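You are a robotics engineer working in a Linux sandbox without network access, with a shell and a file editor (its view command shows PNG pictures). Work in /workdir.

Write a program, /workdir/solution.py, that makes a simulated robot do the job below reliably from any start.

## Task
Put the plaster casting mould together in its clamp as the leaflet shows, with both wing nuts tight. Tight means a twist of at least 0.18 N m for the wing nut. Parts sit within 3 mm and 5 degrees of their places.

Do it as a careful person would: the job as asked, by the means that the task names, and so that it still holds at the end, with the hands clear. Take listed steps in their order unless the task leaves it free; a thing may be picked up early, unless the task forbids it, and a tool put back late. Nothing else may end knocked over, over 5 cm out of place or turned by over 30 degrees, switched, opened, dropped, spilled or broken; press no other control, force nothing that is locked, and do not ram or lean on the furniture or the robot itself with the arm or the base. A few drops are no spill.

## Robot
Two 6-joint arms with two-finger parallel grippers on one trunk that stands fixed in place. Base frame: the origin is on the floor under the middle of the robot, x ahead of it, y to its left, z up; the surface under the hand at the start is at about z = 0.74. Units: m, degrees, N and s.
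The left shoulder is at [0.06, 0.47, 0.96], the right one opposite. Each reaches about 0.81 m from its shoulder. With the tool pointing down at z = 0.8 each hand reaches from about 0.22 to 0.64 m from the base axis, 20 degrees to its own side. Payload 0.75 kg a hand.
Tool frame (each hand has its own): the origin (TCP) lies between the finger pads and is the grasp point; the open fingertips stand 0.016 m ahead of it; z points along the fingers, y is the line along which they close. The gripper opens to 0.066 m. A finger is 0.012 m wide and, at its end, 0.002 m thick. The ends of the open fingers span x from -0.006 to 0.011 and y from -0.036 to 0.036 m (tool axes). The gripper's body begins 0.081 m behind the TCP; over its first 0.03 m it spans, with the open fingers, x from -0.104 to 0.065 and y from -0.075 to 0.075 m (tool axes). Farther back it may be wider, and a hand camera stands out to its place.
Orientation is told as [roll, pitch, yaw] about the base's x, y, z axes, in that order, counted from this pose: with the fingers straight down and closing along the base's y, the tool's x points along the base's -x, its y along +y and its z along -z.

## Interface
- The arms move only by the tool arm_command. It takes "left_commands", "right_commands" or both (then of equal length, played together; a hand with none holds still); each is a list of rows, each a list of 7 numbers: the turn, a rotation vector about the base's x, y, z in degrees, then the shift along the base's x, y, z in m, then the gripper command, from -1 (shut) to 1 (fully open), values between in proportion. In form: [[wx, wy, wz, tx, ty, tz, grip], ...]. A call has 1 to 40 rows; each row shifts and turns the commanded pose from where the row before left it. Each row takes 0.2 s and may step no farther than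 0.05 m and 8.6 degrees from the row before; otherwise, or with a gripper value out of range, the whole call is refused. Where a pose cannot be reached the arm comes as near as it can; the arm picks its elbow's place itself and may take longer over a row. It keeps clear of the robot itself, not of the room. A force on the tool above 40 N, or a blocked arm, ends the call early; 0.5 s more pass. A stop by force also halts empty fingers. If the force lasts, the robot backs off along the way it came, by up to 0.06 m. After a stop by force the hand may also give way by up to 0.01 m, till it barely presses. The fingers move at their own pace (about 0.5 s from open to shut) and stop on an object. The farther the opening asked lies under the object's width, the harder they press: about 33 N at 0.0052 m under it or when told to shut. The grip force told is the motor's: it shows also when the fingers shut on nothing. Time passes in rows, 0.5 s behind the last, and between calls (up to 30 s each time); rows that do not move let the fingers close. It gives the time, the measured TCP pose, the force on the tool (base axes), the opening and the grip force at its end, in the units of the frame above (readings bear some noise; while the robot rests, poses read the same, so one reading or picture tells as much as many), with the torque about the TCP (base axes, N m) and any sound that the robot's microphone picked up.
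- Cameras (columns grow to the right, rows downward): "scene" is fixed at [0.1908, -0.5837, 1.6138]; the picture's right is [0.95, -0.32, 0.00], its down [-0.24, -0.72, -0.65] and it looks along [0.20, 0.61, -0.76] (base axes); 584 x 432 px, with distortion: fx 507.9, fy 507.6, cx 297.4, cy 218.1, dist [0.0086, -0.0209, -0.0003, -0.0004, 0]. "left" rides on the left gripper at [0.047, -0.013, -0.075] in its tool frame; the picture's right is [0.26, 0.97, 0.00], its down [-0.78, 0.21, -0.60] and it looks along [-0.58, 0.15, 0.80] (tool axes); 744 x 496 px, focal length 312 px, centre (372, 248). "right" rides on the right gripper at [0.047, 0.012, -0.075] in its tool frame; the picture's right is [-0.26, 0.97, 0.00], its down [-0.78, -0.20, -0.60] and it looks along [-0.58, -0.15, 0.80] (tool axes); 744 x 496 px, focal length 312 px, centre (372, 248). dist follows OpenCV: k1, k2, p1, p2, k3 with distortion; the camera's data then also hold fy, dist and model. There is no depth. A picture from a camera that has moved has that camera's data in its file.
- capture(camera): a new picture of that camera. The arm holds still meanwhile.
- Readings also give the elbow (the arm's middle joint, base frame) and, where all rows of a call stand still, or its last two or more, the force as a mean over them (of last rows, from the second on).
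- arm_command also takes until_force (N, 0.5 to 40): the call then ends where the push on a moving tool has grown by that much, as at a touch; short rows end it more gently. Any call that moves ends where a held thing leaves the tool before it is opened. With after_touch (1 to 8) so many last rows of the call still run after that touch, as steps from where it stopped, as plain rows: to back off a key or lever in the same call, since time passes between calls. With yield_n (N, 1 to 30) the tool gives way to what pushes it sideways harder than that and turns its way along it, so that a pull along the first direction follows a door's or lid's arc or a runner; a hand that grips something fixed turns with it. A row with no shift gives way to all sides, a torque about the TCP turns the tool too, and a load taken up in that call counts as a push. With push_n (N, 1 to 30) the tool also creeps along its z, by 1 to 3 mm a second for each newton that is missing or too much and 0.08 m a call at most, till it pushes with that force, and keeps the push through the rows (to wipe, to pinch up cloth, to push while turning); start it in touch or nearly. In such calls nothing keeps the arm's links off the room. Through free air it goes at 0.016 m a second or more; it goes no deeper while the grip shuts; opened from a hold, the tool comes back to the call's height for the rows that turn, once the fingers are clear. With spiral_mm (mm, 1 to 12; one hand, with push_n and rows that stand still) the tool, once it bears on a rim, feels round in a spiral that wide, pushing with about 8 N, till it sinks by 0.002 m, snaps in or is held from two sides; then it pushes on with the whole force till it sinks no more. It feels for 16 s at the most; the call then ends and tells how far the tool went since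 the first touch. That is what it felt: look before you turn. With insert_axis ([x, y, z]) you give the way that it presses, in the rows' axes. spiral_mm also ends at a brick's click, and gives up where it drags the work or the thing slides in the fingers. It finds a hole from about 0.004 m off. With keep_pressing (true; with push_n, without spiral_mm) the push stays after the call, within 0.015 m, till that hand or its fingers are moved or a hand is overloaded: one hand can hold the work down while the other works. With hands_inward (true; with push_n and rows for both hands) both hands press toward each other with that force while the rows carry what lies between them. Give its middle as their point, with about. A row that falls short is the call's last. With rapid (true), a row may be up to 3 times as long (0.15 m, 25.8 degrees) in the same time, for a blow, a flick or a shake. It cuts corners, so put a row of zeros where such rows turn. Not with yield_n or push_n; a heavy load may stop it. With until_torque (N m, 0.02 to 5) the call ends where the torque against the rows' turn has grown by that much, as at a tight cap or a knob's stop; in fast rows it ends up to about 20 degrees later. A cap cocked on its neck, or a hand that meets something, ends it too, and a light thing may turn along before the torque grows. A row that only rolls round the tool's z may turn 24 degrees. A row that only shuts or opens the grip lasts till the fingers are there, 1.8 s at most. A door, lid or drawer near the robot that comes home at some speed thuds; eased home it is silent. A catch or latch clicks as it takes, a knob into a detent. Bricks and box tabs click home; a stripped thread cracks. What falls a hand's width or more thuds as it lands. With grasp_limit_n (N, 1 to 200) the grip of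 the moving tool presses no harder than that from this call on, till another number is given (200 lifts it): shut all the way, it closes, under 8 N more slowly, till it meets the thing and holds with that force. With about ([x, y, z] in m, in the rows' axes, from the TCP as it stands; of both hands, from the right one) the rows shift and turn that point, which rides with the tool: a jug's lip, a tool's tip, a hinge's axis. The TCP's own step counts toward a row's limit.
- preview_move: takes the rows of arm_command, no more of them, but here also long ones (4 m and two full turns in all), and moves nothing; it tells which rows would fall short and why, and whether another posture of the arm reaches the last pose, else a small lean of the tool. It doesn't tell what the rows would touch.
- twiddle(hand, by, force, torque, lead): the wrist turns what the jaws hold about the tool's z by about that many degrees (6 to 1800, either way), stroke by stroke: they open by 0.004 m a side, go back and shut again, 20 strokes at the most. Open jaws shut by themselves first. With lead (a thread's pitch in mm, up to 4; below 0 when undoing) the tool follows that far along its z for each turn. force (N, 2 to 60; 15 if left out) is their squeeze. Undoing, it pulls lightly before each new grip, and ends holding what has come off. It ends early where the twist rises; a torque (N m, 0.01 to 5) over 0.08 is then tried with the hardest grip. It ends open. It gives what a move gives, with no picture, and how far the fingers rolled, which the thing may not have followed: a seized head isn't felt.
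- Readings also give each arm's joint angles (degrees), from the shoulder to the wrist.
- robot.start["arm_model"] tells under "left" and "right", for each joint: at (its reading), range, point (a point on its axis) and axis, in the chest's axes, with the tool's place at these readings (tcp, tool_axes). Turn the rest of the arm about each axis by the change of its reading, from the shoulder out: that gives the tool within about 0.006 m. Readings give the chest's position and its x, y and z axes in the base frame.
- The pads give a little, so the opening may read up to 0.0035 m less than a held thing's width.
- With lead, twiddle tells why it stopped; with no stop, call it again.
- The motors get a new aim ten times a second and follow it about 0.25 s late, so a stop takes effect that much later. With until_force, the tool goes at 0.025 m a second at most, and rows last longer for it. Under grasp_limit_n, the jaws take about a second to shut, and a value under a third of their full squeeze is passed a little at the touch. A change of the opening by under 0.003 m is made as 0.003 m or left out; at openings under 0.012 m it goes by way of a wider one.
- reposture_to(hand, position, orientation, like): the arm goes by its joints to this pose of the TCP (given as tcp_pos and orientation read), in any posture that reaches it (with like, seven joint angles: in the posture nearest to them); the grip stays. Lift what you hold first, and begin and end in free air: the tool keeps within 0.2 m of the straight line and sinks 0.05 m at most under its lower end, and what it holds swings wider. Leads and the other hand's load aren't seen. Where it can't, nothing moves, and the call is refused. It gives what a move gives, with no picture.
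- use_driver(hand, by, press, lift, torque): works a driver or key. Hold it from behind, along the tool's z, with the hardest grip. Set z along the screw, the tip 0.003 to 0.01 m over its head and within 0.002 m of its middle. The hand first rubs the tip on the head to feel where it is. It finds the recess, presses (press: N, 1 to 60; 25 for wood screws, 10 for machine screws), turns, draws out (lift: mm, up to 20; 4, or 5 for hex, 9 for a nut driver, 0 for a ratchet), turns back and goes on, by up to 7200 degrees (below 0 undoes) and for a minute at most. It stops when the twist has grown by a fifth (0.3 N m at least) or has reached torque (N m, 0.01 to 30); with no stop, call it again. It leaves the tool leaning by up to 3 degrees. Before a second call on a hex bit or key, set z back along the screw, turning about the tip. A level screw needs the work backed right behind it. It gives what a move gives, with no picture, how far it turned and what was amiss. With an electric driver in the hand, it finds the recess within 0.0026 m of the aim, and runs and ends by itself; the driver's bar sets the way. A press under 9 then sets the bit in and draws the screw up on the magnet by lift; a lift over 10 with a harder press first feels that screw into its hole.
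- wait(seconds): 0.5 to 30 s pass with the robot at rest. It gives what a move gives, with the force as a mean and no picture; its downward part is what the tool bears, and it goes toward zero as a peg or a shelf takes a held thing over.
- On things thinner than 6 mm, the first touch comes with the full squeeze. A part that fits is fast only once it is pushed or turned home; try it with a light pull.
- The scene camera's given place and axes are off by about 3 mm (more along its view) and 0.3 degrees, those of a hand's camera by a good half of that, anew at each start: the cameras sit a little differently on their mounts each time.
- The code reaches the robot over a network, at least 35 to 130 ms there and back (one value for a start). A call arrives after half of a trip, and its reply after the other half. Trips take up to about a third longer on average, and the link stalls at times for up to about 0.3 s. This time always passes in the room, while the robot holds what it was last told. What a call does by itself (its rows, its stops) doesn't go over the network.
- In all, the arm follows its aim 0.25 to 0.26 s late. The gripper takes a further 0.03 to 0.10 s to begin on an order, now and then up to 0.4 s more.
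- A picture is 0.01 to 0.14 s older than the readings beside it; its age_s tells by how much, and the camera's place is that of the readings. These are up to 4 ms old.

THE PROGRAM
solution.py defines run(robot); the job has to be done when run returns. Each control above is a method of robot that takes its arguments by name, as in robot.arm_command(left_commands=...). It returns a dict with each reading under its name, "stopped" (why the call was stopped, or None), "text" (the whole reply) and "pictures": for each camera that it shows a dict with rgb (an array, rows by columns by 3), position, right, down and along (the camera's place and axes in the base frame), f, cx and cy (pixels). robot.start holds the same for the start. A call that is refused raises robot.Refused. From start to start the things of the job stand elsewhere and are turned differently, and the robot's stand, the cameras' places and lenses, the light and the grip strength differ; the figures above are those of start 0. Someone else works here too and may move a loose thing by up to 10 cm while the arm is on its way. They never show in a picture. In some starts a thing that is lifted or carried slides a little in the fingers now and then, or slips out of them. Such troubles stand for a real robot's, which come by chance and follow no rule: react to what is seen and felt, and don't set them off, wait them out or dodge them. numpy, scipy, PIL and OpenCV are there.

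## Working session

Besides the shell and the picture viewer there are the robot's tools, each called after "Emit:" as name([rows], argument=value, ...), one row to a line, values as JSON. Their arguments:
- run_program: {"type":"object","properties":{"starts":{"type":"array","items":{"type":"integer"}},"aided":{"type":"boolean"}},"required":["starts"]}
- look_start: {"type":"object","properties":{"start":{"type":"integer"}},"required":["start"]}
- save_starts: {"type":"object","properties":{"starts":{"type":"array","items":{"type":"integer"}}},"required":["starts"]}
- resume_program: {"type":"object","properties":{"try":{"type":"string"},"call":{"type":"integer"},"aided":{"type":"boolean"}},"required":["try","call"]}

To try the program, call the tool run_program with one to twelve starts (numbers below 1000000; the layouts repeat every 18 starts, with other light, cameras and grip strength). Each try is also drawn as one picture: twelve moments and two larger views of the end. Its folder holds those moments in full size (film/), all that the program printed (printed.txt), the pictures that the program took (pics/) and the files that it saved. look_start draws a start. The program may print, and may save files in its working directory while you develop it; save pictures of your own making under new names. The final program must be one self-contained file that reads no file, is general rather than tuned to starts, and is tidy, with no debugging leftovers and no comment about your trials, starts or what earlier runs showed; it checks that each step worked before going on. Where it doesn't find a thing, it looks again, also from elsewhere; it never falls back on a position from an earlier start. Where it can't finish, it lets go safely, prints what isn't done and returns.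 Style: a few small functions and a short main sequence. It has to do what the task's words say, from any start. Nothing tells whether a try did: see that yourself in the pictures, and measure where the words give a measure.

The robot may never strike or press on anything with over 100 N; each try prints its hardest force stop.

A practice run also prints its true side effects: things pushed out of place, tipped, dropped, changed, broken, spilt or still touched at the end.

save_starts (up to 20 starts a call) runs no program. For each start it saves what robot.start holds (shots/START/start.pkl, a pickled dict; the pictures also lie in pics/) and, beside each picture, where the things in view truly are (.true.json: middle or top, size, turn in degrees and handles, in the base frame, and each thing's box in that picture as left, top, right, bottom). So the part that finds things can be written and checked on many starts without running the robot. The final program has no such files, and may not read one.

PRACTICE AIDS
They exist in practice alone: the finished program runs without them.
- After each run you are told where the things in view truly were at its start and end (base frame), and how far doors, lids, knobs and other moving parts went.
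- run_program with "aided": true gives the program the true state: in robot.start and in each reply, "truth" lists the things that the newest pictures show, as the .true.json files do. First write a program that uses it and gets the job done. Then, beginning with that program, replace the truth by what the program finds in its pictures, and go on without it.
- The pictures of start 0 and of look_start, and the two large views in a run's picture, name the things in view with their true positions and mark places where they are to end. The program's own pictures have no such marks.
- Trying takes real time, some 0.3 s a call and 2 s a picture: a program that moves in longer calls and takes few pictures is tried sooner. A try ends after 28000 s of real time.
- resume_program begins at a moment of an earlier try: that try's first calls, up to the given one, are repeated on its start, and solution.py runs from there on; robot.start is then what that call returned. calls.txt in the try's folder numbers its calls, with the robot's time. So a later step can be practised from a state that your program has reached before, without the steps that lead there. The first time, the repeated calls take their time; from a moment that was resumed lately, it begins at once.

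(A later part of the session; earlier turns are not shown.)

```bash
cd /workdir; cat src/p1_shapes.py src/p2_vision.py
```

```text
"""Put the casting mould together in its clamp and tighten both wing nuts.

Models of the parts are fitted to the edges in the pictures. The same fit calibrates the arms,
so every pick and every placing is steered by what the hand's camera has just seen.
Lengths are in mm and angles in degrees; heights count from the table top.
"""
from functools import lru_cache
from itertools import product

import cv2
import numpy as np
from numpy.linalg import inv, norm
from scipy.spatial.transform import Rotation

TABLE_HEIGHT = 740
TABLE, PLASTER, PINE, TEAK, STEEL, SHADE, BLACK, ROOM = range(8)


class Trouble(Exception):
    """A step that could not be done."""


# ---------------------------------------------------------------- poses

def unit(v):
    return v / np.maximum(norm(v, axis=-1, keepdims=True), 1e-12)


def shift(x=0.0, y=0.0, z=0.0):
    T = np.eye(4)
    T[:3, 3] = x, y, z
    return T


def twist(v):
    """The pose for a shift and a rotation vector."""
    T = shift(*v[:3])
    T[:3, :3] = cv2.Rodrigues(np.radians(v[3:]))[0]
    return T


def untwist(T):
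    return np.r_[T[:3, 3], Rotation.from_matrix(T[:3, :3]).as_rotvec(degrees=True)]


def turn(axis, angle):
    return twist(np.eye(6)[3 + "xyz".index(axis)] * angle)


def carry(T, points):
    return points @ T[:3, :3].T + T[:3, 3]


def lever(points):
    """How points move under a small twist about the origin."""
    swing = np.radians(np.cross(np.eye(3), points[..., None, :])).swapaxes(-1, -2)
    return np.concatenate([np.broadcast_to(np.eye(3), swing.shape), swing], -1)


def adjoint(T):
    """Takes a small twist in the frame T to one about the origin."""
    R = T[:3, :3]
    return np.block([[R, -lever(T[:3, 3])[:, 3:] @ R], [np.zeros((3, 3)), R]])


DOWN = turn("y", 180)


# ---------------------------------------------------------------- shapes

class Block:
    """A convex solid between two polygons, less its holes."""

    def __init__(self, low, high, stuff=None, holes=()):
        self.low, self.high = low, high = np.array(low, float), np.array(high, float)
        self.stuff, self.holes = stuff, holes
        caps = [np.cross(p, np.roll(p, -1, 0)).sum(0) for p in (low, high)]
        normals = unit(np.vstack([np.cross(np.roll(low, -1, 0) - low, high - low), *caps]))
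        on = np.vstack([low, low[0], high[0]])
        self.normals = normals * np.sign(((on - (low + high).mean(0) / 2) * normals).sum(1))[:, None]
        self.offsets = (self.normals * on).sum(1)

    def gap(self, points):
        """Roughly how far points lie outside the solid."""
        outside = (points @ self.normals.T - self.offsets).max(-1)
        return np.max([outside] + [-hole.gap(points) for hole in self.holes], 0)

    def span(self, origin, rays, grow=0.0):
        """Where rays enter and leave the solid, and the normals there."""
        slope = rays @ self.normals.T
        slope[np.abs(slope) < 1e-9] = 1e-9
        t = (self.offsets + grow - self.normals @ origin) / slope
        enter, leave = np.where(slope < 0, t, -1e4), np.where(slope > 0, t, 1e4)
        return enter.max(1), leave.min(1), self.normals[enter.argmax(1)], self.normals[leave.argmin(1)]

    def edges(self, step):
        """Rows of point, direction and, on a curved wall, the normals on either side."""
        k = len(self.low)
        pair = np.c_[self.normals[:k], np.roll(self.normals[:k], 1, 0)]
        curved = (pair[:, :3] * pair[:, 3:]).sum(1, keepdims=True) > 0.9
        start = np.vstack([self.low, self.high, self.low])
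        along = np.vstack([np.roll(self.low, -1, 0), np.roll(self.high, -1, 0), self.high]) - start
        counts = np.maximum(1, np.round(norm(along, axis=1) / step)).astype(int)
        i = np.repeat(np.arange(3 * k), counts)
        share = np.concatenate([(np.arange(n) + 0.5) / n for n in counts])[:, None]
        return np.c_[start[i] + share * along[i], unit(along)[i], np.vstack([0 * pair, 0 * pair, pair * curved])[i]]


class Shape:
    """Blocks, with points along their edges. A block of no material only marks room to keep out of."""

    def __init__(self, *blocks, step=3.0):
        self.blocks, self.step = blocks, step
        rows = [(b, np.vstack([c.edges(step) for c in (b, *b.holes)])) for b in blocks if b.stuff is not None]
        self.edges = np.vstack([e[b.gap(e[:, :3]) < 0.03] for b, e in rows])
        self.points = self.edges[:, :3]
        self.centre = (self.points.min(0) + self.points.max(0)) / 2
        self.radius = norm(self.points - self.centre, axis=1).max() + step

    def gap(self, points):
        points = points[norm(points - self.centre, axis=1) < self.radius + 30]
        return min(block.gap(points).min(initial=30) for block in self.blocks)


def clearance(shape, T, other, other_T):
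    """Roughly the least distance between two shapes, up to 30 mm."""
    if norm(carry(T, shape.centre) - carry(other_T, other.centre)) > shape.radius + other.radius + 30:
        return 30
    between = inv(T) @ other_T
    return min(shape.gap(carry(between, other.points)), other.gap(carry(inv(between), shape.points)))


def rect(x0, x1, y0, y1, z):
    return [[x1, y0, z], [x1, y1, z], [x0, y1, z], [x0, y0, z]]


def box(x0, x1, y0, y1, z0, z1, stuff=BLACK, holes=()):
    return Block(rect(x0, x1, y0, y1, z0), rect(x0, x1, y0, y1, z1), stuff, holes)


def square(a, b, z0, z1, stuff=None, holes=()):
    return Block(rect(-a, a, -a, a, z0), rect(-b, b, -b, b, z1), stuff, holes)


def cone(r0, r1, z0, z1, stuff=None, holes=(), x=0, y=0, n=32):
    a = np.arange(n) * 2 * np.pi / n
    low, high = (np.c_[x + r * np.cos(a), y + r * np.sin(a), np.full(n, z)] for r, z in ((r0, z0), (r1, z1)))
    return Block(low, high, stuff, holes)


BOARD_TOP, FOOT_FLOOR, SIDE_HEIGHT, COLLAR_RECESS, COLLAR_HEIGHT, BAR_HEIGHT = 17.2, 12, 70, 7, 22, 12
ROD_Y, ROD_TOP = 85, 145
WING = np.array([(9.8, 1), (14.4, 5.4), (19.6, 11.5), (19.4, 16.3), (18.5, 18.4), (15.8, 20.3), (10.8, 18.6), (7.1, 10.7)])
SHAPES = {
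    "clamp": Shape(
        box(-77.8, 77.8, -115, 115, 0, BOARD_TOP, PINE),
        square(67.6, 67.6, BOARD_TOP, 23.3, TEAK, [square(57, 57, BOARD_TOP, 21.4), square(57, 58.9, 21.4, 23.3)]),
        *[cone(3.6, 3.6, 26, ROD_TOP - 0.4, STEEL, y=y, n=24) for y in (ROD_Y, -ROD_Y)],
        *[cone(6.8, 6.8, BOARD_TOP, 26, STEEL, y=y, n=6) for y in (ROD_Y, -ROD_Y)], step=4),
    "leaflet": Shape(
        Block(rect(0, 2, -210, 210, 0), rect(148, 150, -210, 210, 257), PLASTER),
        Block(rect(0, 200, -210, 210, 0), rect(148, 200, -210, 210, 257)), step=10),
    "foot": Shape(
        square(56, 56, 0, 19, PLASTER, [square(45.5, 45.5, FOOT_FLOOR, 17), square(45.5, 47.5, 17, 19)]),
        cone(21, 21, FOOT_FLOOR, 27, PLASTER), cone(21, 19, 27, 29, PLASTER)),
    "side": Shape(Block(
        [(45, 45, 0), (-45, 45, 0), (-15.6, 15.6, 0), (15.6, 15.6, 0)],
        [(45, 45, SIDE_HEIGHT), (-45, 45, SIDE_HEIGHT), (-21.9, 21.9, SIDE_HEIGHT), (21.9, 21.9, SIDE_HEIGHT)],
        PLASTER, [cone(22, 31, 0, SIDE_HEIGHT)])),
    "collar": Shape(square(56, 56, 0, COLLAR_HEIGHT, PLASTER, [
        square(47.5, 45.5, 0, 2), square(45.5, 45.5, 2, COLLAR_RECESS), cone(30, 33.6, COLLAR_RECESS, COLLAR_HEIGHT)])),
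    "bar": Shape(box(-25, 25, -103, 103, 0, BAR_HEIGHT, TEAK, [
        cone(15, 15, 0, BAR_HEIGHT), *[cone(5, 5, 0, BAR_HEIGHT, y=y, n=16) for y in (ROD_Y, -ROD_Y)]])),
    "nut": Shape(
        cone(9.6, 7.6, 0, 10.6, SHADE, [cone(4.4, 4.4, 0, 10.6, n=16)], n=24),
        *[Block(*(np.c_[np.full(len(WING), x), s * WING[:, 0], WING[:, 1]] for x in (-1.8, 1.8)), SHADE)
          for s in (1, -1)], step=2),
}
TABLE_TOP = Shape(box(-500, 1500, -1500, 1500, -50, 0, TABLE), step=1000), np.eye(4)
FINGER = [(16.5, -2, 9, 0, 1.2), (0, -8, 12, 1.2, 8), (-20, -17, 16, 2.5, 17), (-45, -27, 24, 4, 25), (-75, -29, 30, 4, 27)]


@lru_cache(None)
def fingers(width, sections=len(FINGER)):
    """Both fingers in the tool's frame, from the tips back."""
    outlines = [[rect(x0, x1, s * (width / 2 + inner), s * (width / 2 + outer), z)
                 for z, x0, x1, inner, outer in FINGER[:sections]] for s in (1, -1)]
    return Shape(*[Block(a, b, BLACK) for finger in outlines for a, b in zip(finger, finger[1:])])


@lru_cache(None)
def gripper(width, hand):
    """The fingers with the gripper's body, its cameras and the wrist."""
    camera = -12 if hand == "left" else 12
    return Shape(*fingers(width).blocks, box(-30, 25, -76, 76, -105, -75), box(-104, -35, -22, 22, -128, -82),
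                 box(25, 62, camera - 11, camera + 11, -100, -66), cone(40, 40, -240, -105, n=8), step=6)


# ---------------------------------------------------------------- what is known, and how well

STATES = 120
FIRM = np.zeros(6)


def flat(spread, angle):
    """The doubt about a thing that stands on the table."""
    return np.array([spread, spread, 0, 0, 0, angle])


def loose(spread, angle):
    return np.repeat([spread, angle], 3)


class Belief:
    """One Gaussian over the errors of all frames."""

    def __init__(self):
        self.mean, self.cov, self.used = np.zeros(STATES), np.zeros((STATES, STATES)), 0

    def claim(self):
        self.used += 6
        return slice(self.used - 6, self.used)

    def restart(self, i, doubt):
        self.mean[i] = self.cov[i] = self.cov[:, i] = 0
        self.cov[i, i] = np.diag(np.square(doubt))


class Frame:
    """An uncertain pose, relative to a parent frame or to the table."""

    def __init__(self, belief):
        self.belief, self.i, self.anchor, self.parent = belief, belief.claim(), None, None

    def put(self, pose, doubt, parent=None):
        self.anchor, self.parent = pose, parent
        self.belief.restart(self.i, doubt)
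        return self

    def drift(self, doubt):
        self.belief.cov[self.i, self.i] += np.diag(np.square(doubt))

    def local(self):
        return self.anchor @ twist(self.belief.mean[self.i])

    def pose(self):
        return self.parent.pose() @ self.local() if self.parent else self.local()

    def sway(self):
        """The frame's twist for a change of each state."""
        sway = self.parent.sway() if self.parent else np.zeros((6, STATES))
        sway[:, self.i] += adjoint(self.pose())
        return sway


class Thing(Frame):
    def __init__(self, belief, kind):
        super().__init__(belief)
        self.kind, self.shape = kind, SHAPES.get(kind)
        self.lost, self.score, self.seat = True, None, None

    def middle(self):
        return carry(self.pose(), self.shape.centre)


# ---------------------------------------------------------------- pictures

def ramp(x, middle, width):
    return np.clip((x - middle) / width + 0.5, 0, 1)


def classify(rgb):
    """For each pixel, how much it looks like each material; the table sets the white balance."""
    log = np.log(cv2.GaussianBlur(rgb, (0, 0), 0.6) + 8)
    red, blue, light = log[..., 0] - log[..., 1], log[..., 2] - log[..., 1], log[..., 1]
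    table = (red + blue < -0.14) & (red < -0.04) & (light > 3.9)
    usual = [np.median(c[table]) for c in (red, blue, light)] if table.mean() > 0.01 else (-0.14, -0.12, 5.0)
    red, blue, light = red - usual[0], blue - usual[1], light - usual[2]
    lit, green = ramp(light, -0.95, 0.4), 1 - ramp(red, 0.07, 0.07)
    wood, teak = ramp(red - blue, 0.26, 0.16) * ramp(red, 0.12, 0.08), ramp(red + 0.35 * blue, 0.33, 0.1)
    grey = (1 - wood) * (1 - green)
    steel = (1 - wood) * np.maximum((1 - green) * ramp(light, -0.3, 0.3), ramp(light, 0.3, 0.2))
    shade = 1 - ramp(light, -0.3, 0.3)
    return np.dstack([green * lit, grey * ramp(light, -0.5, 0.4), wood * (1 - teak) * lit,
                      wood * teak * ramp(light, -1.6, 0.4), steel, shade, (1 - lit) * (1 - wood),
                      np.full_like(lit, 0.5)]).astype(np.float32)


def camera_pose(picture):
    u, _, v = np.linalg.svd(np.array([picture["right"], picture["down"], picture["along"]]).T)
    T = shift(*(1000 * np.array(picture["position"]) - [0, 0, TABLE_HEIGHT]))
    T[:3, :3] = u @ v
    return T


def sample(image, pixels):
    pixels = pixels.astype(np.float32)
    return cv2.remap(image, pixels[..., 0], pixels[..., 1], cv2.INTER_LINEAR, borderMode=cv2.BORDER_REPLICATE)


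def cast(bodies, origin, rays):
    """What each ray meets first: its distance, normal, material and body."""
    n = len(rays)
    depth = -origin[2] / np.minimum(rays[:, 2], -0.05)
    normal, who = np.tile([0.0, 0.0, 1.0], (n, 1)), np.full(n, -1)
    stuff = np.where(np.abs(origin[0] + rays[:, 0] * depth - 600) < 380, TABLE, ROOM)
    for k, (shape, T) in enumerate(bodies):
        start, local = carry(inv(T), origin), rays @ T[:3, :3]
        near = np.flatnonzero(norm(np.cross(shape.centre - start, local), axis=1) < shape.radius)
        for block in (b for b in shape.blocks if len(near) and b.stuff is not None):
            enter, leave, facing, _ = block.span(start, local[near])
            hit = (0 < enter) & (enter < np.minimum(leave, depth[near]))
            i, enter, leave, facing = near[hit], enter[hit], leave[hit], facing[hit]
            spans = [hole.span(start, local[i], 0.02) for hole in block.holes]
            for into, out, _, wall in spans + spans[-2::-1]:
                through = (into <= enter) & (enter < out)
                enter[through], facing[through] = out[through], -wall[through]
            hit = enter < np.minimum(leave, depth[i])
            i = i[hit]
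            depth[i], normal[i], stuff[i], who[i] = enter[hit], facing[hit] @ T[:3, :3].T, block.stuff, k
    stuff[(stuff == SHADE) & (normal[:, 2] > 0.7)] = STEEL
    return depth, normal, stuff, who


class View:
    """A picture with its camera and the things that may show in it."""

    def __init__(self, picture, camera, things):
        self.camera, self.things = camera, things
        self.rgb = picture["rgb"].astype(np.float32)
        self.stuff = classify(self.rgb)
        self.blurred = lru_cache(None)(lambda blur: cv2.GaussianBlur(self.stuff, (0, 0), blur / 2.5))
        self.size = np.array(self.rgb.shape[1::-1])
        self.focal = np.array([picture["f"], picture.get("fy", picture["f"])])
        self.centre, self.dist = np.array([picture["cx"], picture["cy"]]), picture.get("dist", np.zeros(5))

    def known(self):
        return [thing for thing in self.things if thing.anchor is not None]

    def bodies(self):
        return [(thing.shape, thing.pose()) for thing in self.known()]

    def project(self, points):
        local = carry(inv(self.camera.pose()), points)
        xy = local[..., :2] / np.maximum(local[..., 2:], 1)
        r2 = np.minimum((xy * xy).sum(-1, keepdims=True), 1.5)
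        return self.centre + self.focal * xy * (1 + self.dist[0] * r2 + self.dist[1] * r2 * r2)

    def rays(self, pixels):
        return unit(np.c_[(pixels - self.centre) / self.focal, np.ones(len(pixels))]) @ self.camera.pose()[:3, :3].T

    def contains(self, pixels):
        return ((pixels > 3) & (pixels < self.size - 4)).all(-1)

    def at(self, pixels):
        x, y = np.moveaxis(np.clip(pixels.round().astype(int), 0, self.size - 1), -1, 0)
        return y, x


class Outline:
    """The edges of a thing that a view should show, with the materials on either side."""

    def __init__(self, view, thing, most=400):
        T, eye = thing.pose(), view.camera.pose()[:3, 3]
        edges = thing.shape.edges
        local = edges[:, :3] - carry(inv(T), eye)
        edges = edges[(edges[:, 6:9] * local).sum(1) * (edges[:, 9:] * local).sum(1) <= 0]
        edges = edges[view.contains(view.project(carry(T, edges[:, :3])))]
        stride = 1 + len(edges) // (3 * most)
        edges = edges[::stride]
        points, along = carry(T, edges[:, :3]), edges[:, 3:6] @ T[:3, :3].T
        distance, rays = norm(points - eye, axis=1), unit(points - eye)
        across, pixel = unit(np.cross(along, rays)), 1 / view.focal[0]
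        beside = unit(rays + np.stack([-across, across]) * pixel)
        met = cast(view.bodies(), eye, beside.reshape(-1, 3))
        depth, normal, stuff, who = (m.reshape(2, len(points), *m.shape[1:]) for m in met)
        off = ((eye + beside * depth[..., None] - points) * normal).sum(-1)
        slack = 2 + 6 * pixel * distance
        on = (np.abs(off) < 0.1 + 0.3 * pixel * distance) & (np.abs(depth - distance) < slack)
        crease = on.all(0) & (((normal[1] - normal[0]) * across).sum(1) < 0)
        step = ((normal[0] * normal[1]).sum(1) < 0.85) | (np.abs(depth[0] - depth[1]) > 2 + slack)
        shows = ((on & (who == view.known().index(thing))).any(0) & (on | (depth > distance)).all(0)
                 & ((stuff[0] != stuff[1]) | (step & ~crease & (stuff[0] != BLACK))))
        self.view, self.thing, self.points, self.sides = view, thing, points[shows], stuff[:, shows]
        self.lengths = stride * thing.shape.step * norm(np.cross(along, rays), axis=1)[shows]
        self.rise = (normal[1, :, 2] - normal[0, :, 2])[shows]
        self.pixels = view.project(self.points)
        self.motion = np.stack([view.project(self.points + e / 100) - self.pixels for e in np.eye(3)], -1) * 100
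        tangent, outward = (np.einsum("nij,nj->ni", self.motion, v[shows]) for v in (along, across))
        self.normals = unit(outward - unit(tangent) * (unit(tangent) * outward).sum(1, keepdims=True))
        self.contour = (self.sides[0] != self.sides[1]) & (self.sides != ROOM).all(0)

    def jacobian(self):
        return self.motion @ lever(self.points) @ (self.thing.sway() - self.view.camera.sway())

    def match(self, reach):
        """How far along its normal each edge really lies, and how sure that is."""
        if not len(self.points):
            return np.zeros(0), np.zeros(0)
        t = np.arange(-2 * int(2.5 * reach + 4), 2 * int(2.5 * reach + 4) + 1) / 2
        line = self.pixels[:, None] + self.normals[:, None] * t[:, None]
        tangent = (self.normals[:, ::-1] * [1, -1])[:, None]
        colour = sum(sample(self.view.rgb, line + s * tangent) for s in (-1.2, 0, 1.2)) / 3
        change = np.roll(colour, -2, 1) - np.roll(colour, 2, 1)
        strength, stuff, k = norm(change, axis=2) / 1.73, sample(self.view.stuff, line), np.arange(len(line))
        sure = strength ** 2 / (strength ** 2 + 64) * (strength + 30) / (strength + 60)
        for side, roll in zip(self.sides, (4, -4)):
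            black = stuff[..., BLACK] * ~np.isin(side, (BLACK, SHADE))[:, None]
            sure *= np.roll((0.05 + stuff[k, :, side]) * (1 - 0.9 * black), roll, 1)
        shaded = (self.sides[0] == self.sides[1]) & (np.abs(self.rise) > 0.5)
        shaded_wrongly = shaded[:, None] & (change.sum(2) * self.rise[:, None] < 0)
        peak = (strength >= np.roll(strength, 1, 1)) & (strength > np.roll(strength, -1, 1)) & (np.abs(t) < t[-1] - 2)
        sure *= peak * np.where(shaded_wrongly, 0.1, 1)
        j = (sure * np.exp(-0.5 * (t / reach) ** 2)).argmax(1).clip(1, len(t) - 2)
        a, b, c = (strength[k, j + d] for d in (-1, 0, 1))
        return t[j] + np.clip(0.25 * (a - c) / np.minimum(a - 2 * b + c, -1e-6), -0.5, 0.5), sure[k, j]

    def contrast(self, moves, blur):
        """For each trial move of the pixels, how well the contour parts the right materials."""
        stuff = self.view.blurred(blur)
        (a, b), normals = self.sides[:, self.contour], self.normals[self.contour]
        pixels = (self.pixels + moves)[:, self.contour]
        before, behind = self.view.at(pixels - blur * normals), self.view.at(pixels + blur * normals)
        right, wrong = (stuff[(*before, i)] * stuff[(*behind, j)] for i, j in ((a, b), (b, a)))
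        return (right - wrong).sum(1) / (len(a) + 10)


def lock_on(view, thing, cov):
    """Move the states, within the doubt cov, till the thing's contour lies on its picture."""
    random, belief = np.random.default_rng(0), thing.belief
    values, vectors = np.linalg.eigh(cov)
    root = vectors * np.sqrt(np.maximum(values, 0))
    for _ in range(8):
        outline = Outline(view, thing, 100)
        if outline.contour.sum() < 10:
            return
        jacobian = outline.jacobian()
        spread = np.sqrt(np.square(np.einsum("ni,nij->nj", outline.normals, jacobian) @ root).sum(1).mean())
        if spread < 1.5:
            return
        trials = random.normal(size=(1000, STATES)) @ root.T
        moves = (trials @ jacobian.reshape(-1, STATES).T).reshape(len(trials), -1, 2)
        best = np.argsort(-outline.contrast(moves, int(np.clip(spread / 2, 1, 12))))[:10]
        belief.mean += trials[best].mean(0)
        root = root * 0.55


def refine(view, thing, mean, cov, reaches=(4, 3, 2, 1.5, 1.2)):
    """Fit the states to the thing's edges and to what was believed before; gives the doubt that is left."""
    for reach in reaches:
        outline = Outline(view, thing)
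        offset, sure = outline.match(reach)
        weight = sure * (sure > 0.1) / (1 + (offset / (0.6 * reach)) ** 2) ** 2
        weight *= 4 / max(1, weight.sum() / 50)
        slope = np.einsum("ni,nij->nj", outline.normals, outline.jacobian())
        left = np.linalg.solve(np.eye(STATES) + cov @ slope.T @ (slope * weight[:, None]), cov)
        thing.belief.mean = mean + left @ slope.T @ (weight * (offset + slope @ (thing.belief.mean - mean)))
    return (left + left.T) / 2


def agreement(view, thing, share=0.25):
    """From 0 to 1, how well the picture bears out a thing's pose; None if under that share of it shows."""
    outline = Outline(view, thing)
    beside = [view.stuff[(*view.at(outline.pixels + s * outline.normals), BLACK)] for s in (-3, 3)]
    counts = outline.contour & (np.minimum(*beside) < 0.5)
    if counts.sum() < 15 or outline.lengths[counts].sum() < share * 4 * thing.shape.radius:
        return None
    offset, sure = outline.match(1.5)
    tolerance = 1 + 0.5 * view.focal[0] / norm(thing.middle() - view.camera.pose()[:3, 3])
    edges = (ramp(sure, 0.15, 0.2) * (np.abs(offset) < tolerance))[counts].mean()
    pixels = np.random.default_rng(0).uniform(outline.pixels.min(0), outline.pixels.max(0), (800, 2))
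    _, _, expected, who = cast(view.bodies(), view.camera.pose()[:3, 3], view.rays(pixels))
    inside = (who == view.known().index(thing)) & (expected != SHADE) & (expected != STEEL)
    bare = view.stuff[(*view.at(pixels[inside]), TABLE)].sum() / (inside.sum() + 20)
    return edges * max(0, 1 - 3 * max(0, bare - 0.04))


TRUSTED = 0.5


def measure(view, thing):
    """Learn from a thing's edges, unless they disagree with the picture; gives the agreement."""
    belief = thing.belief
    if agreement(view, thing, share=0.1) is None:
        return None
    mean = belief.mean.copy()
    lock_on(view, thing, belief.cov)
    left = refine(view, thing, mean, belief.cov)
    score = agreement(view, thing)
    if (score or 0) >= TRUSTED:
        belief.cov = left
    else:
        belief.mean = mean
    return score


WORK_AREA = np.array([(220, -700), (820, 750)])
SYMMETRY = {"clamp": 180, "leaflet": 360, "foot": 90, "side": 360, "collar": 90, "bar": 180, "nut": 180}


def unexplained(view, shape):
    """Spots on the table where a shape's material shows and no known thing does, with their areas."""
    eye, shows = view.camera.pose()[:3, 3], view.stuff[..., shape.blocks[0].stuff] > 0.5
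    if shape is SHAPES["nut"]:
        _, blobs, stats, _ = cv2.connectedComponentsWithStats(shows.astype(np.uint8))
        shows &= stats[blobs, cv2.CC_STAT_AREA] < (50 * view.focal[0] / eye[2]) ** 2
    pixels = 2 * np.argwhere(shows[::2, ::2])[:, ::-1]
    rays = view.rays(pixels)
    distance = (shape.centre[2] - eye[2]) / np.minimum(rays[:, 2], -0.01)
    spots, areas = eye[:2] + rays[:, :2] * distance[:, None], (2 * distance / view.focal[0]) ** 2
    keep = np.flatnonzero(((spots > WORK_AREA[0]) & (spots < WORK_AREA[1])).all(1))
    keep = keep[cast(view.bodies(), eye, rays[keep])[3] < 0]
    return spots[keep], areas[keep]


def guesses(view, thing):
    """Likely poses of a thing on the table, the best first."""
    shape, eye = thing.shape, view.camera.pose()[:3, 3]
    cell = np.clip(1.2 * shape.radius, 40, 100)
    spots, areas = unexplained(view, shape)
    cells, index = np.unique(spots // cell, axis=0, return_inverse=True)
    steps = np.linspace(-0.6 * cell, 0.6 * cell, 25)
    grid = np.array([(x, y, 0) for x in steps for y in steps])
    yaws = range(-18, 19, 3) if thing.kind in ("clamp", "leaflet") else range(0, SYMMETRY[thing.kind], 10)
    found = []
    for middle in (cells[np.bincount(index.ravel(), areas, len(cells)) > 0.04 * cell ** 2] + 0.5) * cell:
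        blur = int(np.clip(0.06 * cell * view.focal[0] / norm(np.r_[middle, 0] - eye), 1, 12))
        for yaw in yaws:
            T = shift(*middle) @ turn("z", yaw) @ shift(*-shape.centre[:2])
            outline = Outline(view, thing.put(T, FIRM), 60)
            scores = outline.contrast(np.einsum("nij,gj->gni", outline.motion, grid), blur)
            found.append((scores.max(), shift(*grid[scores.argmax()]) @ T))
    thing.anchor, kept = None, []
    for score, T in sorted(found, key=lambda f: -f[0]):
        if score > 0.2 and sum(norm(carry(T, shape.centre) - carry(K, shape.centre)) < cell / 3 for K in kept) < 3:
            kept.append(T)
    return kept[:24]


def try_pose(view, thing, T):
    """Fit a thing alone, from a guess; gives how well it agrees, and its pose."""
    belief = thing.belief
    thing.put(T, flat(0.1 * thing.shape.radius, 6))
    own = np.zeros((STATES, STATES))
    own[thing.i, thing.i] = belief.cov[thing.i, thing.i]
    mean = belief.mean.copy()
    lock_on(view, thing, own / 4)
    refine(view, thing, mean, own, (3, 2, 1.2))
    score, T = agreement(view, thing, share=0.5) or 0, thing.pose()
    thing.anchor = None
    return score, T


def apart(shape, T, other, other_T):
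    return clearance(shape, T, other, other_T) > -3 and norm(carry(T, shape.centre) - carry(other_T, other.centre)) > 18


def search(view, things):
    """Find lost things of one kind on the table; those that stay lost keep the place where they were."""
    if not things:
        return
    first, before = things[0], [(t, None if t.anchor is None else t.pose()) for t in things]
    for thing in things:
        thing.put(None, FIRM)
    needed = 0.55 if first.kind in ("clamp", "leaflet") else 0.75
    for score, T in sorted((try_pose(view, first, T) for T in guesses(view, first)), key=lambda f: -f[0]):
        if before and score > needed and all(apart(first.shape, T, *body) for body in view.bodies()):
            before.sort(key=lambda b: 150 if b[1] is None else norm((b[1] - T)[:3, 3]))
            thing = before.pop(0)[0].put(T, flat(20, 4))
            thing.lost, thing.score = False, score if first.kind == "leaflet" else measure(view, thing)
    for thing, T in before:
        thing.put(T, flat(6, 4))
```

```bash
cd /workdir; cat src/p3_arm.py src/p4_cell.py src/p5_plan.py src/p6_handle.py
```

```text
# ---------------------------------------------------------------- the arms

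SHOULDER = {"left": np.array([60, 470, 220]), "right": np.array([60, -470, 220])}
SIGNS = {"left": np.array([-1, 1, 1, -1, 1, -1]), "right": np.ones(6)}
LINKS = [(0, 0, 0), (0, 0, 0), (60, 0, 300), (300, 0, 0), (0, 0, 0), (0, 0, 0)]
JOINT_AXES = "zyyxyx"
UPPER_ARM, FOREARM, HAND, REACH = np.hypot(60, 300), 300, 199.7, 596
LIMITS = np.array([(-120, -80, 20, -165, 12, -168), (120, 67, 165, 165, 122, 168)])
FRICTION = np.array([0.2, 0.6, 0.15, 0.15, 0.1, 0.1])
WIDEST = 66


def links(hand, q):
    """The frames of the six joints and of the tool."""
    frames = [shift(*SHOULDER[hand])]
    for link, axis, angle in zip(LINKS, JOINT_AXES, SIGNS[hand] * q - [0, 0, 90, 0, 0, 0]):
        frames.append(frames[-1] @ shift(*link) @ turn(axis, angle))
    return frames[1:] + [frames[-1] @ turn("y", 90) @ shift(z=HAND)]


def wrist(hand, T):
    return T[..., :3, 3] - HAND * T[..., :3, 2] - SHOULDER[hand]


def joints(hand, T):
    """The joint angles for one tool pose or for many."""
    w = wrist(hand, T)
    d = np.minimum(norm(w, axis=-1), UPPER_ARM + FOREARM - 1)
    swing, rise = np.arctan2(w[..., 1], w[..., 0]), np.arctan2(w[..., 2], norm(w[..., :2], axis=-1))
    upper, lower = (np.arccos((a * a + d * d - b * b) / (2 * a * d)) for a, b in ((UPPER_ARM, FOREARM), (FOREARM, UPPER_ARM)))
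    shoulder, pitch = np.arctan2(300, 60) - rise - upper, lower - rise
    x = np.stack([np.cos(swing) * np.cos(pitch), np.sin(swing) * np.cos(pitch), -np.sin(pitch)], -1)
    y = np.stack([-np.sin(swing), np.cos(swing), 0 * swing], -1)
    M = np.stack([x, y, np.cross(x, y)], -2) @ T[..., :3, :3]
    angles = [swing, shoulder, pitch + np.pi / 2 - shoulder, np.arctan2(M[..., 1, 2], -M[..., 2, 2]),
              np.arccos(M[..., 0, 2].clip(-1, 1)), np.arctan2(M[..., 0, 1], -M[..., 0, 0])]
    return SIGNS[hand] * np.degrees(np.stack(angles, -1))


def between(A, B, steps):
    """Poses along the straight way from A to B."""
    return [A @ twist(untwist(inv(A) @ B) * (k + 1) / steps) for k in range(steps)]


class Linkage(Frame):
    """Where the joint readings put the tool; its states are the errors of those readings."""

    def __init__(self, belief, hand):
        super().__init__(belief)
        self.hand, self.q = hand, None
        belief.restart(self.i, np.array([1, 1, 2, 2, 2, 2.5]))

    def frames(self):
        return links(self.hand, self.q + self.belief.mean[self.i])

    def pose(self):
        return self.frames()[-1]

    def sway(self):
        sway = np.zeros((6, STATES))
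        columns = [adjoint(T)[:, 3 + "xyz".index(axis)] for T, axis in zip(self.frames(), JOINT_AXES)]
        sway[:, self.i] = np.array(columns).T * SIGNS[self.hand]
        return sway


class Arm:
    """Moves one tool to true poses, making up for friction and for the errors of the readings."""

    def __init__(self, robot, belief, hand):
        self.robot, self.hand, self.load = robot, hand, None
        self.linkage = Linkage(belief, hand)
        self.tool = Frame(belief).put(np.eye(4), FIRM, self.linkage)
        self.fingers = Thing(belief, "fingers").put(np.eye(4), FIRM, self.tool)
        self.read(robot.start)
        self.mount = inv(links(hand, self.linkage.q)[-1]) @ camera_pose(robot.start["pictures"][hand])
        self.camera = Frame(belief).put(self.mount, loose(1.8, 0.2), self.tool)
        self.command, self.heading, self.opening = self.linkage.q, np.zeros(6), WIDEST

    def read(self, reply):
        T = shift(*(1000 * np.array(reply[self.hand + "_tcp_pos"]) - [0, 0, TABLE_HEIGHT]))
        roll, pitch, yaw = reply[self.hand + "_orientation"]
        self.linkage.q = joints(self.hand, T @ turn("z", yaw) @ turn("y", pitch) @ turn("x", roll) @ DOWN)
        self.width, self.reply = 1000 * reply[self.hand + "_gripper_width"], reply
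        self.fingers.shape = fingers(round(self.width, 1))

    def aim(self, T):
        """The joint readings at which the tool truly is at T."""
        return joints(self.hand, T @ inv(self.tool.local())) - self.linkage.belief.mean[self.linkage.i]

    def true(self, q):
        return links(self.hand, q + self.linkage.belief.mean[self.linkage.i])[-1] @ self.tool.local()

    def reaches(self, T):
        q = self.aim(T)
        return (norm(wrist(self.hand, T), axis=-1) <= REACH + 0.5) & ((q > LIMITS[0]) & (q < LIMITS[1])).all(-1)

    def within_reach(self, T):
        """T, drawn level toward the shoulder as far as needed."""
        w = wrist(self.hand, T)
        excess = max(0, norm(w[:2]) - np.sqrt(max(0, (REACH - 2) ** 2 - w[2] ** 2)))
        return shift(*(-excess * unit(w[:2]))) @ T

    def rows(self, goal, pace):
        """Rows that take the command to the joint angles goal."""
        for count in range(1, 400):
            poses = [links(self.hand, q)[-1] for q in np.linspace(self.command, goal, count + 1)]
            steps = np.array([np.r_[untwist(B @ inv(A))[3:], (B - A)[:3, 3] / 1000] for A, B in zip(poses, poses[1:])])
            roll_only = np.allclose(goal[:5], self.command[:5])
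            if (norm(steps[:, :3], axis=1).max() <= pace * (23 if roll_only else 8.4)
                    and norm(steps[:, 3:], axis=1).max() <= pace * 0.048):
                break
        self.command = goal
        return [[*map(float, step), self.opening * 2 / WIDEST - 1] for step in steps]

    def send(self, rows, **options):
        for k in range(0, len(rows), 40):
            self.read(self.robot.arm_command(**{self.hand + "_commands": rows[k:k + 40]}, **options))
            if self.reply["stopped"] or np.abs(self.command - self.linkage.q).max() > 8 and k + 40 >= len(rows):
                self.command, self.heading = self.linkage.q, np.zeros(6)
                return False
        return True

    def follow(self, path, pace=0.8):
        """Pass through a list of joint readings; a joint that turns back first takes up its friction."""
        rows, at = [], self.linkage.q
        for q in path:
            heading = np.where(np.abs(q - at) > 0.08, np.sign(q - at), self.heading)
            goal = self.command + q - at + FRICTION * (heading - self.heading)
            rows += self.rows(np.maximum(goal, [-175, -104, 15, -174, 5, -174]).clip(None, [175, 69.5, 177, 174, 125.5, 174]), pace)
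            at, self.heading = q, heading
        return self.send(rows)

    def slide(self, goal, step=12):
        """Go straight to a pose."""
        start = self.tool.pose()
        steps = int(1 + norm((goal - start)[:3, 3]) // step)
        return self.follow([self.aim(T) for T in between(start, goal, steps)])

    def miss(self, goal, point):
        return carry(goal, point) - carry(self.tool.pose(), point)

    def correct(self, goal, point):
        """One step that brings a point of the tool to where goal has it; the wrist does the fine part."""
        step = self.aim(goal) - self.linkage.q
        step[:3] *= np.abs(step[:3]) > (0.25, 0.15, 0.4)
        slope = lever(carry(self.tool.pose(), point)) @ self.linkage.sway()[:, self.linkage.i]
        weighted = slope[:, 3:5].T * [1, 1, 0.1]
        left = self.miss(goal, point) - slope @ step
        step[3:5] += np.linalg.solve(weighted @ slope[:, 3:5] + 0.2 * np.eye(2), weighted @ left).clip(-1.5, 1.5)
        self.follow([self.linkage.q + step])

    def settle(self, goal, point=np.zeros(3), tolerance=0.8):
        for _ in range(10):
            angle = norm(untwist(inv(goal) @ self.tool.pose())[3:])
            if norm(self.miss(goal, point) * [1, 1, 0.5]) < tolerance and angle < 1.5 + tolerance:
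                return True
            self.correct(goal, point)
        return False

    def grip(self, opening):
        self.opening = float(opening)
        self.send(self.rows(self.command, 1) * 2)


# ---------------------------------------------------------------- looking and moving about

KINDS = ["clamp", "leaflet", "foot", "collar", "bar", "side", "side", "side", "side", "nut", "nut"]
PARKED = np.array([65, -20, 105, 0, 95, 0])


class Cell:
    """The robot and everything that it knows of its table."""

    def __init__(self, robot):
        self.robot, self.belief = robot, Belief()
        self.things = [Thing(self.belief, kind) for kind in KINDS]
        self.clamp = self.things[0]
        self.arms = [Arm(robot, self.belief, hand) for hand in SHOULDER]
        self.scene = Frame(self.belief).put(camera_pose(robot.start["pictures"]["scene"]), loose(3, 0.3))

    def capture(self, arm):
        if arm is None:
            return View(self.robot.capture(camera="scene")["pictures"]["scene"], self.scene, self.things)
        picture = self.robot.capture(camera=arm.hand)["pictures"][arm.hand]
        arm.linkage.q = joints(arm.hand, camera_pose(picture) @ inv(arm.mount))
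        arm.tool.put(np.eye(4), loose(0.7, 0.15), arm.linkage)
        arm.linkage.drift(np.full(6, 0.06))
        return View(picture, arm.camera, self.things + [arm.fingers])

    def look(self, arm=None, seek=()):
        """Take a picture and bring what is known up to date; search it for lost things of the kinds in seek."""
        view = self.capture(arm)
        if arm and not arm.load:
            measure(view, arm.fingers)
        for thing in sorted(view.known(), key=lambda t: arm is None or t is not arm.load):
            if thing.kind in ("leaflet", "fingers"):
                continue
            if thing.parent is None and thing is not self.clamp:
                thing.drift(flat(1.5, 1.5))
            elif arm and thing is arm.load:
                thing.drift(loose(1.5, 2))
            thing.score = measure(view, thing)
            if thing.score is not None and thing.parent is None and thing is not self.clamp:
                thing.lost = thing.score < TRUSTED
        moved = {t.kind for t in self.things if t.lost and t.score is not None}
        for kind in sorted(moved | set(seek), key=KINDS.index):
            search(view, [t for t in self.things if t.kind == kind and t.lost])
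        return view

    def obstacles(self, but=()):
        held = [arm.load for arm in self.arms]
        return [(t.shape, t.pose()) for t in self.things if t.anchor is not None and t not in held and t not in but]

    def room(self, arm, T, obstacles, width=None):
        """The least distance of the hand, with what it holds, from the obstacles."""
        moving = [(gripper(round(arm.width if width is None else width), arm.hand), T)]
        if arm.load:
            moving.append((arm.load.shape, T @ arm.load.local()))
        return min(clearance(*body, *obstacle) for body in moving for obstacle in obstacles + [TABLE_TOP])

    def way(self, arm, goal, level):
        """Joint readings that lead up to a level, across and down to goal, ."""
        legs = []
        for T in (arm.tool.pose(), goal):
            rise = max(0, level - T[2, 3])
            legs.append([arm.aim(T)] + [arm.aim(arm.within_reach(shift(z=z) @ T))
                                        for z in np.linspace(0, rise, 2 + int(rise // 25))[1:] if rise])
        a, b = legs[0][-1], legs[1][-1]
        count = 2 + int((np.abs(b - a) / [3.5, 3.5, 5, 7, 7, 7]).max())
        return legs[0][1:] + list(np.linspace(a, b, count))[1:] + legs[1][-2::-1]

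    def travel(self, arm, goal, margin=22):
        """Go to a pose by the lowest way that is clear."""
        obstacles, ends = self.obstacles(), [arm.tool.pose(), goal]
        tight = [self.room(arm, T, obstacles) - 2 for T in ends]

        def spare(q):
            T = arm.true(q)
            needed = min(margin, *(room + 0.12 * norm(untwist(inv(E) @ T)) for room, E in zip(tight, ends)))
            return self.room(arm, T, obstacles) - needed

        for level in (0, 90, 130, 170, 210, 250, 290, 340):
            path = self.way(arm, goal, level)
            if all(spare(q) >= 0 for q in path):
                break
        if not arm.follow(path, 0.65 if arm.load else 0.9):
            raise Trouble("the arm was stopped on its way")

    def park(self, but=None):
        for arm in self.arms:
            if arm is not but and np.abs(arm.linkage.q - PARKED).max() > 5:
                self.travel(arm, arm.true(PARKED))

    def look_at(self, arm, point, distance, roll=0, tilt=0, seek=()):
        """Look at a point from above, with the point clear of the fingers."""
        self.park(but=arm)
        away = point - SHOULDER[arm.hand]
        aimed = carry(arm.mount, distance * unit(np.array([0, -0.3, 1])))
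        for lean in range(tilt, 70, 5):
            T = (shift(*point) @ turn("z", np.degrees(np.arctan2(away[1], away[0]))) @ turn("y", -lean)
                 @ turn("z", roll) @ DOWN @ shift(*-aimed))
            if arm.reaches(T) and self.room(arm, T, self.obstacles()) > 25:
                self.travel(arm, T)
                return self.look(arm, seek)
        return None

    def nearest_arm(self, point):
        return min(self.arms, key=lambda arm: norm(SHOULDER[arm.hand] - point))

    def find(self, things):
        """Look for lost things: with the scene camera, then with the hands all over the table."""
        kinds = {thing.kind for thing in things}
        spots = [np.array([x, y, 0]) for y in (-150, -400, 100, 350, 550) for x in (400, 620)]
        if any(thing.lost for thing in things):
            self.park()
            self.look(seek=kinds)
        for spot in spots:
            if any(thing.lost for thing in things):
                self.look_at(self.nearest_arm(spot), spot, 330, seek=kinds)

    def survey(self):
        """Find the clamp, calibrate both arms on it, and find the parts."""
        self.park()
        self.look(seek=KINDS)
        self.find([self.clamp])
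        if self.clamp.lost:
            raise Trouble("the clamp was not found")
        for arm in self.arms:
            good = 0
            for distance, roll, tilt in ((380, 0, 0), (320, 50, 0), (300, -50, 20), (350, 90, 0), (330, -20, 10)):
                if good < 3 and self.look_at(arm, self.clamp.pose()[:3, 3], distance, roll, tilt, seek=KINDS):
                    good += (self.clamp.score or 0) >= TRUSTED
        self.find(self.things[2:])


# ---------------------------------------------------------------- choosing grasps

TIP = np.array([3.5, 0, 16])
OPENING = {"foot": 60, "side": 32, "collar": 42, "bar": 66, "nut": 56}
BACK_OFF = 45


def pinch(x, y, z, azimuth, tilt, lean=0):
    """The tool's pose with its fingertips about a point; it tilts about the closing axis and leans toward a finger."""
    z += 5.5 * abs(np.sin(np.radians(tilt)))
    return shift(x, y, z) @ turn("z", azimuth) @ turn("x", lean) @ turn("y", tilt) @ DOWN @ shift(*-TIP)


@lru_cache(None)
def grasps(kind):
    """Tool poses in a part's frame, and how awkward each is."""
    found = []
    for flip, tilt in product((0, 180), range(-50, 51, 5)):
        cost, along = (tilt / 30) ** 2, (1 if flip else -1) * 5 * np.tan(np.radians(tilt))
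        if kind == "foot":
            found += [(pinch(0, 0, 15, flip + a, tilt), cost) for a in range(0, 180, 10)]
        elif kind == "side":
            found += [(pinch(along, 37, 55 + abs(tilt) / 12, flip, tilt, lean), cost + (lean / 9) ** 2)
                      for lean in range(-25, 26, 5)]
        elif kind == "collar":
            found += [(turn("z", a) @ pinch(along, 43, 8.5, flip, tilt), cost) for a in range(0, 360, 90)]
        elif kind == "bar":
            found += [(pinch(0, y, 2.5, flip + 90, tilt), cost + (y / 40) ** 2) for y in range(-50, 51, 10)]
        else:
            found += [(pinch(0, 0, 7, flip, tilt), cost)]
    return np.array([G for G, _ in found]), np.array([cost for _, cost in found])


def strain(arm, tools, rise):
    """What it costs an arm to work at these tool poses and a little above them; infinite if it can't."""
    q = arm.aim(tools)
    stretch = np.maximum(*(norm(wrist(arm.hand, T), axis=-1) for T in (tools, shift(z=rise) @ tools)))
    fine = (stretch < REACH - 2) & ((q > LIMITS[0] + 3) & (q < LIMITS[1] - 3)).all(-1)
    cost = (np.maximum(0, stretch - 575) / 25) ** 2 + (q[..., 3] / 90) ** 2 + (q[..., 5] / 130) ** 4 + (20 / q[..., 4]) ** 2
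    return np.where(fine, cost, np.inf)


def fits(cell, arm, thing, T):
    """Whether the open hand has room at T and on its way there."""
    obstacles = cell.obstacles(but=[thing])
    hand = gripper(OPENING[thing.kind], arm.hand)
    return all(clearance(hand, T @ shift(z=-back), *obstacle) > 7
               for back in (7, BACK_OFF) for obstacle in obstacles + [TABLE_TOP])


def transfers(cell, thing, start, ends, rise):
    """Ways to take a part from start to one of the ends in one grasp, as (cost, arm, grasp, end), the best first."""
    G, awkward = grasps(thing.kind)
    costs = np.array([[awkward + at_start + strain(arm, end @ G, rise) for end in ends]
                      for arm in cell.arms for at_start in [strain(arm, start @ G, 20)]])
    for flat_index in np.argsort(costs, None)[:min(300, np.isfinite(costs).sum())]:
        a, e, g = np.unravel_index(flat_index, costs.shape)
        if all(fits(cell, cell.arms[a], thing, T @ G[g]) for T in (ends[e], start)):
            yield costs[a, e, g], cell.arms[a], G[g], ends[e]


# ---------------------------------------------------------------- picking and placing

def pick(cell, arm, thing, grasp):
    """Take a part and lift it; gives whether the hand holds it."""
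    cell.park(but=arm)
    arm.opening = WIDEST
    planned = thing.pose()
    cell.travel(arm, arm.within_reach(planned @ grasp @ shift(z=-BACK_OFF)))
    for back in (20, 0):
        cell.look(arm)
        if thing.lost or norm(untwist(inv(planned) @ thing.pose())) > 12:
            return False
        arm.opening = OPENING[thing.kind]
        goal = thing.pose() @ grasp @ shift(z=-back)
        arm.slide(goal)
        arm.settle(goal, TIP, 1.2 if back == 0 else 2)
    arm.grip(0)
    if arm.width < 4:
        arm.grip(OPENING[thing.kind])
        return False
    arm.load = thing.put(inv(arm.tool.pose()) @ thing.pose(), loose(2, 2), arm.tool)
    arm.slide(arm.within_reach(shift(z=25) @ arm.tool.pose()))
    return True
```

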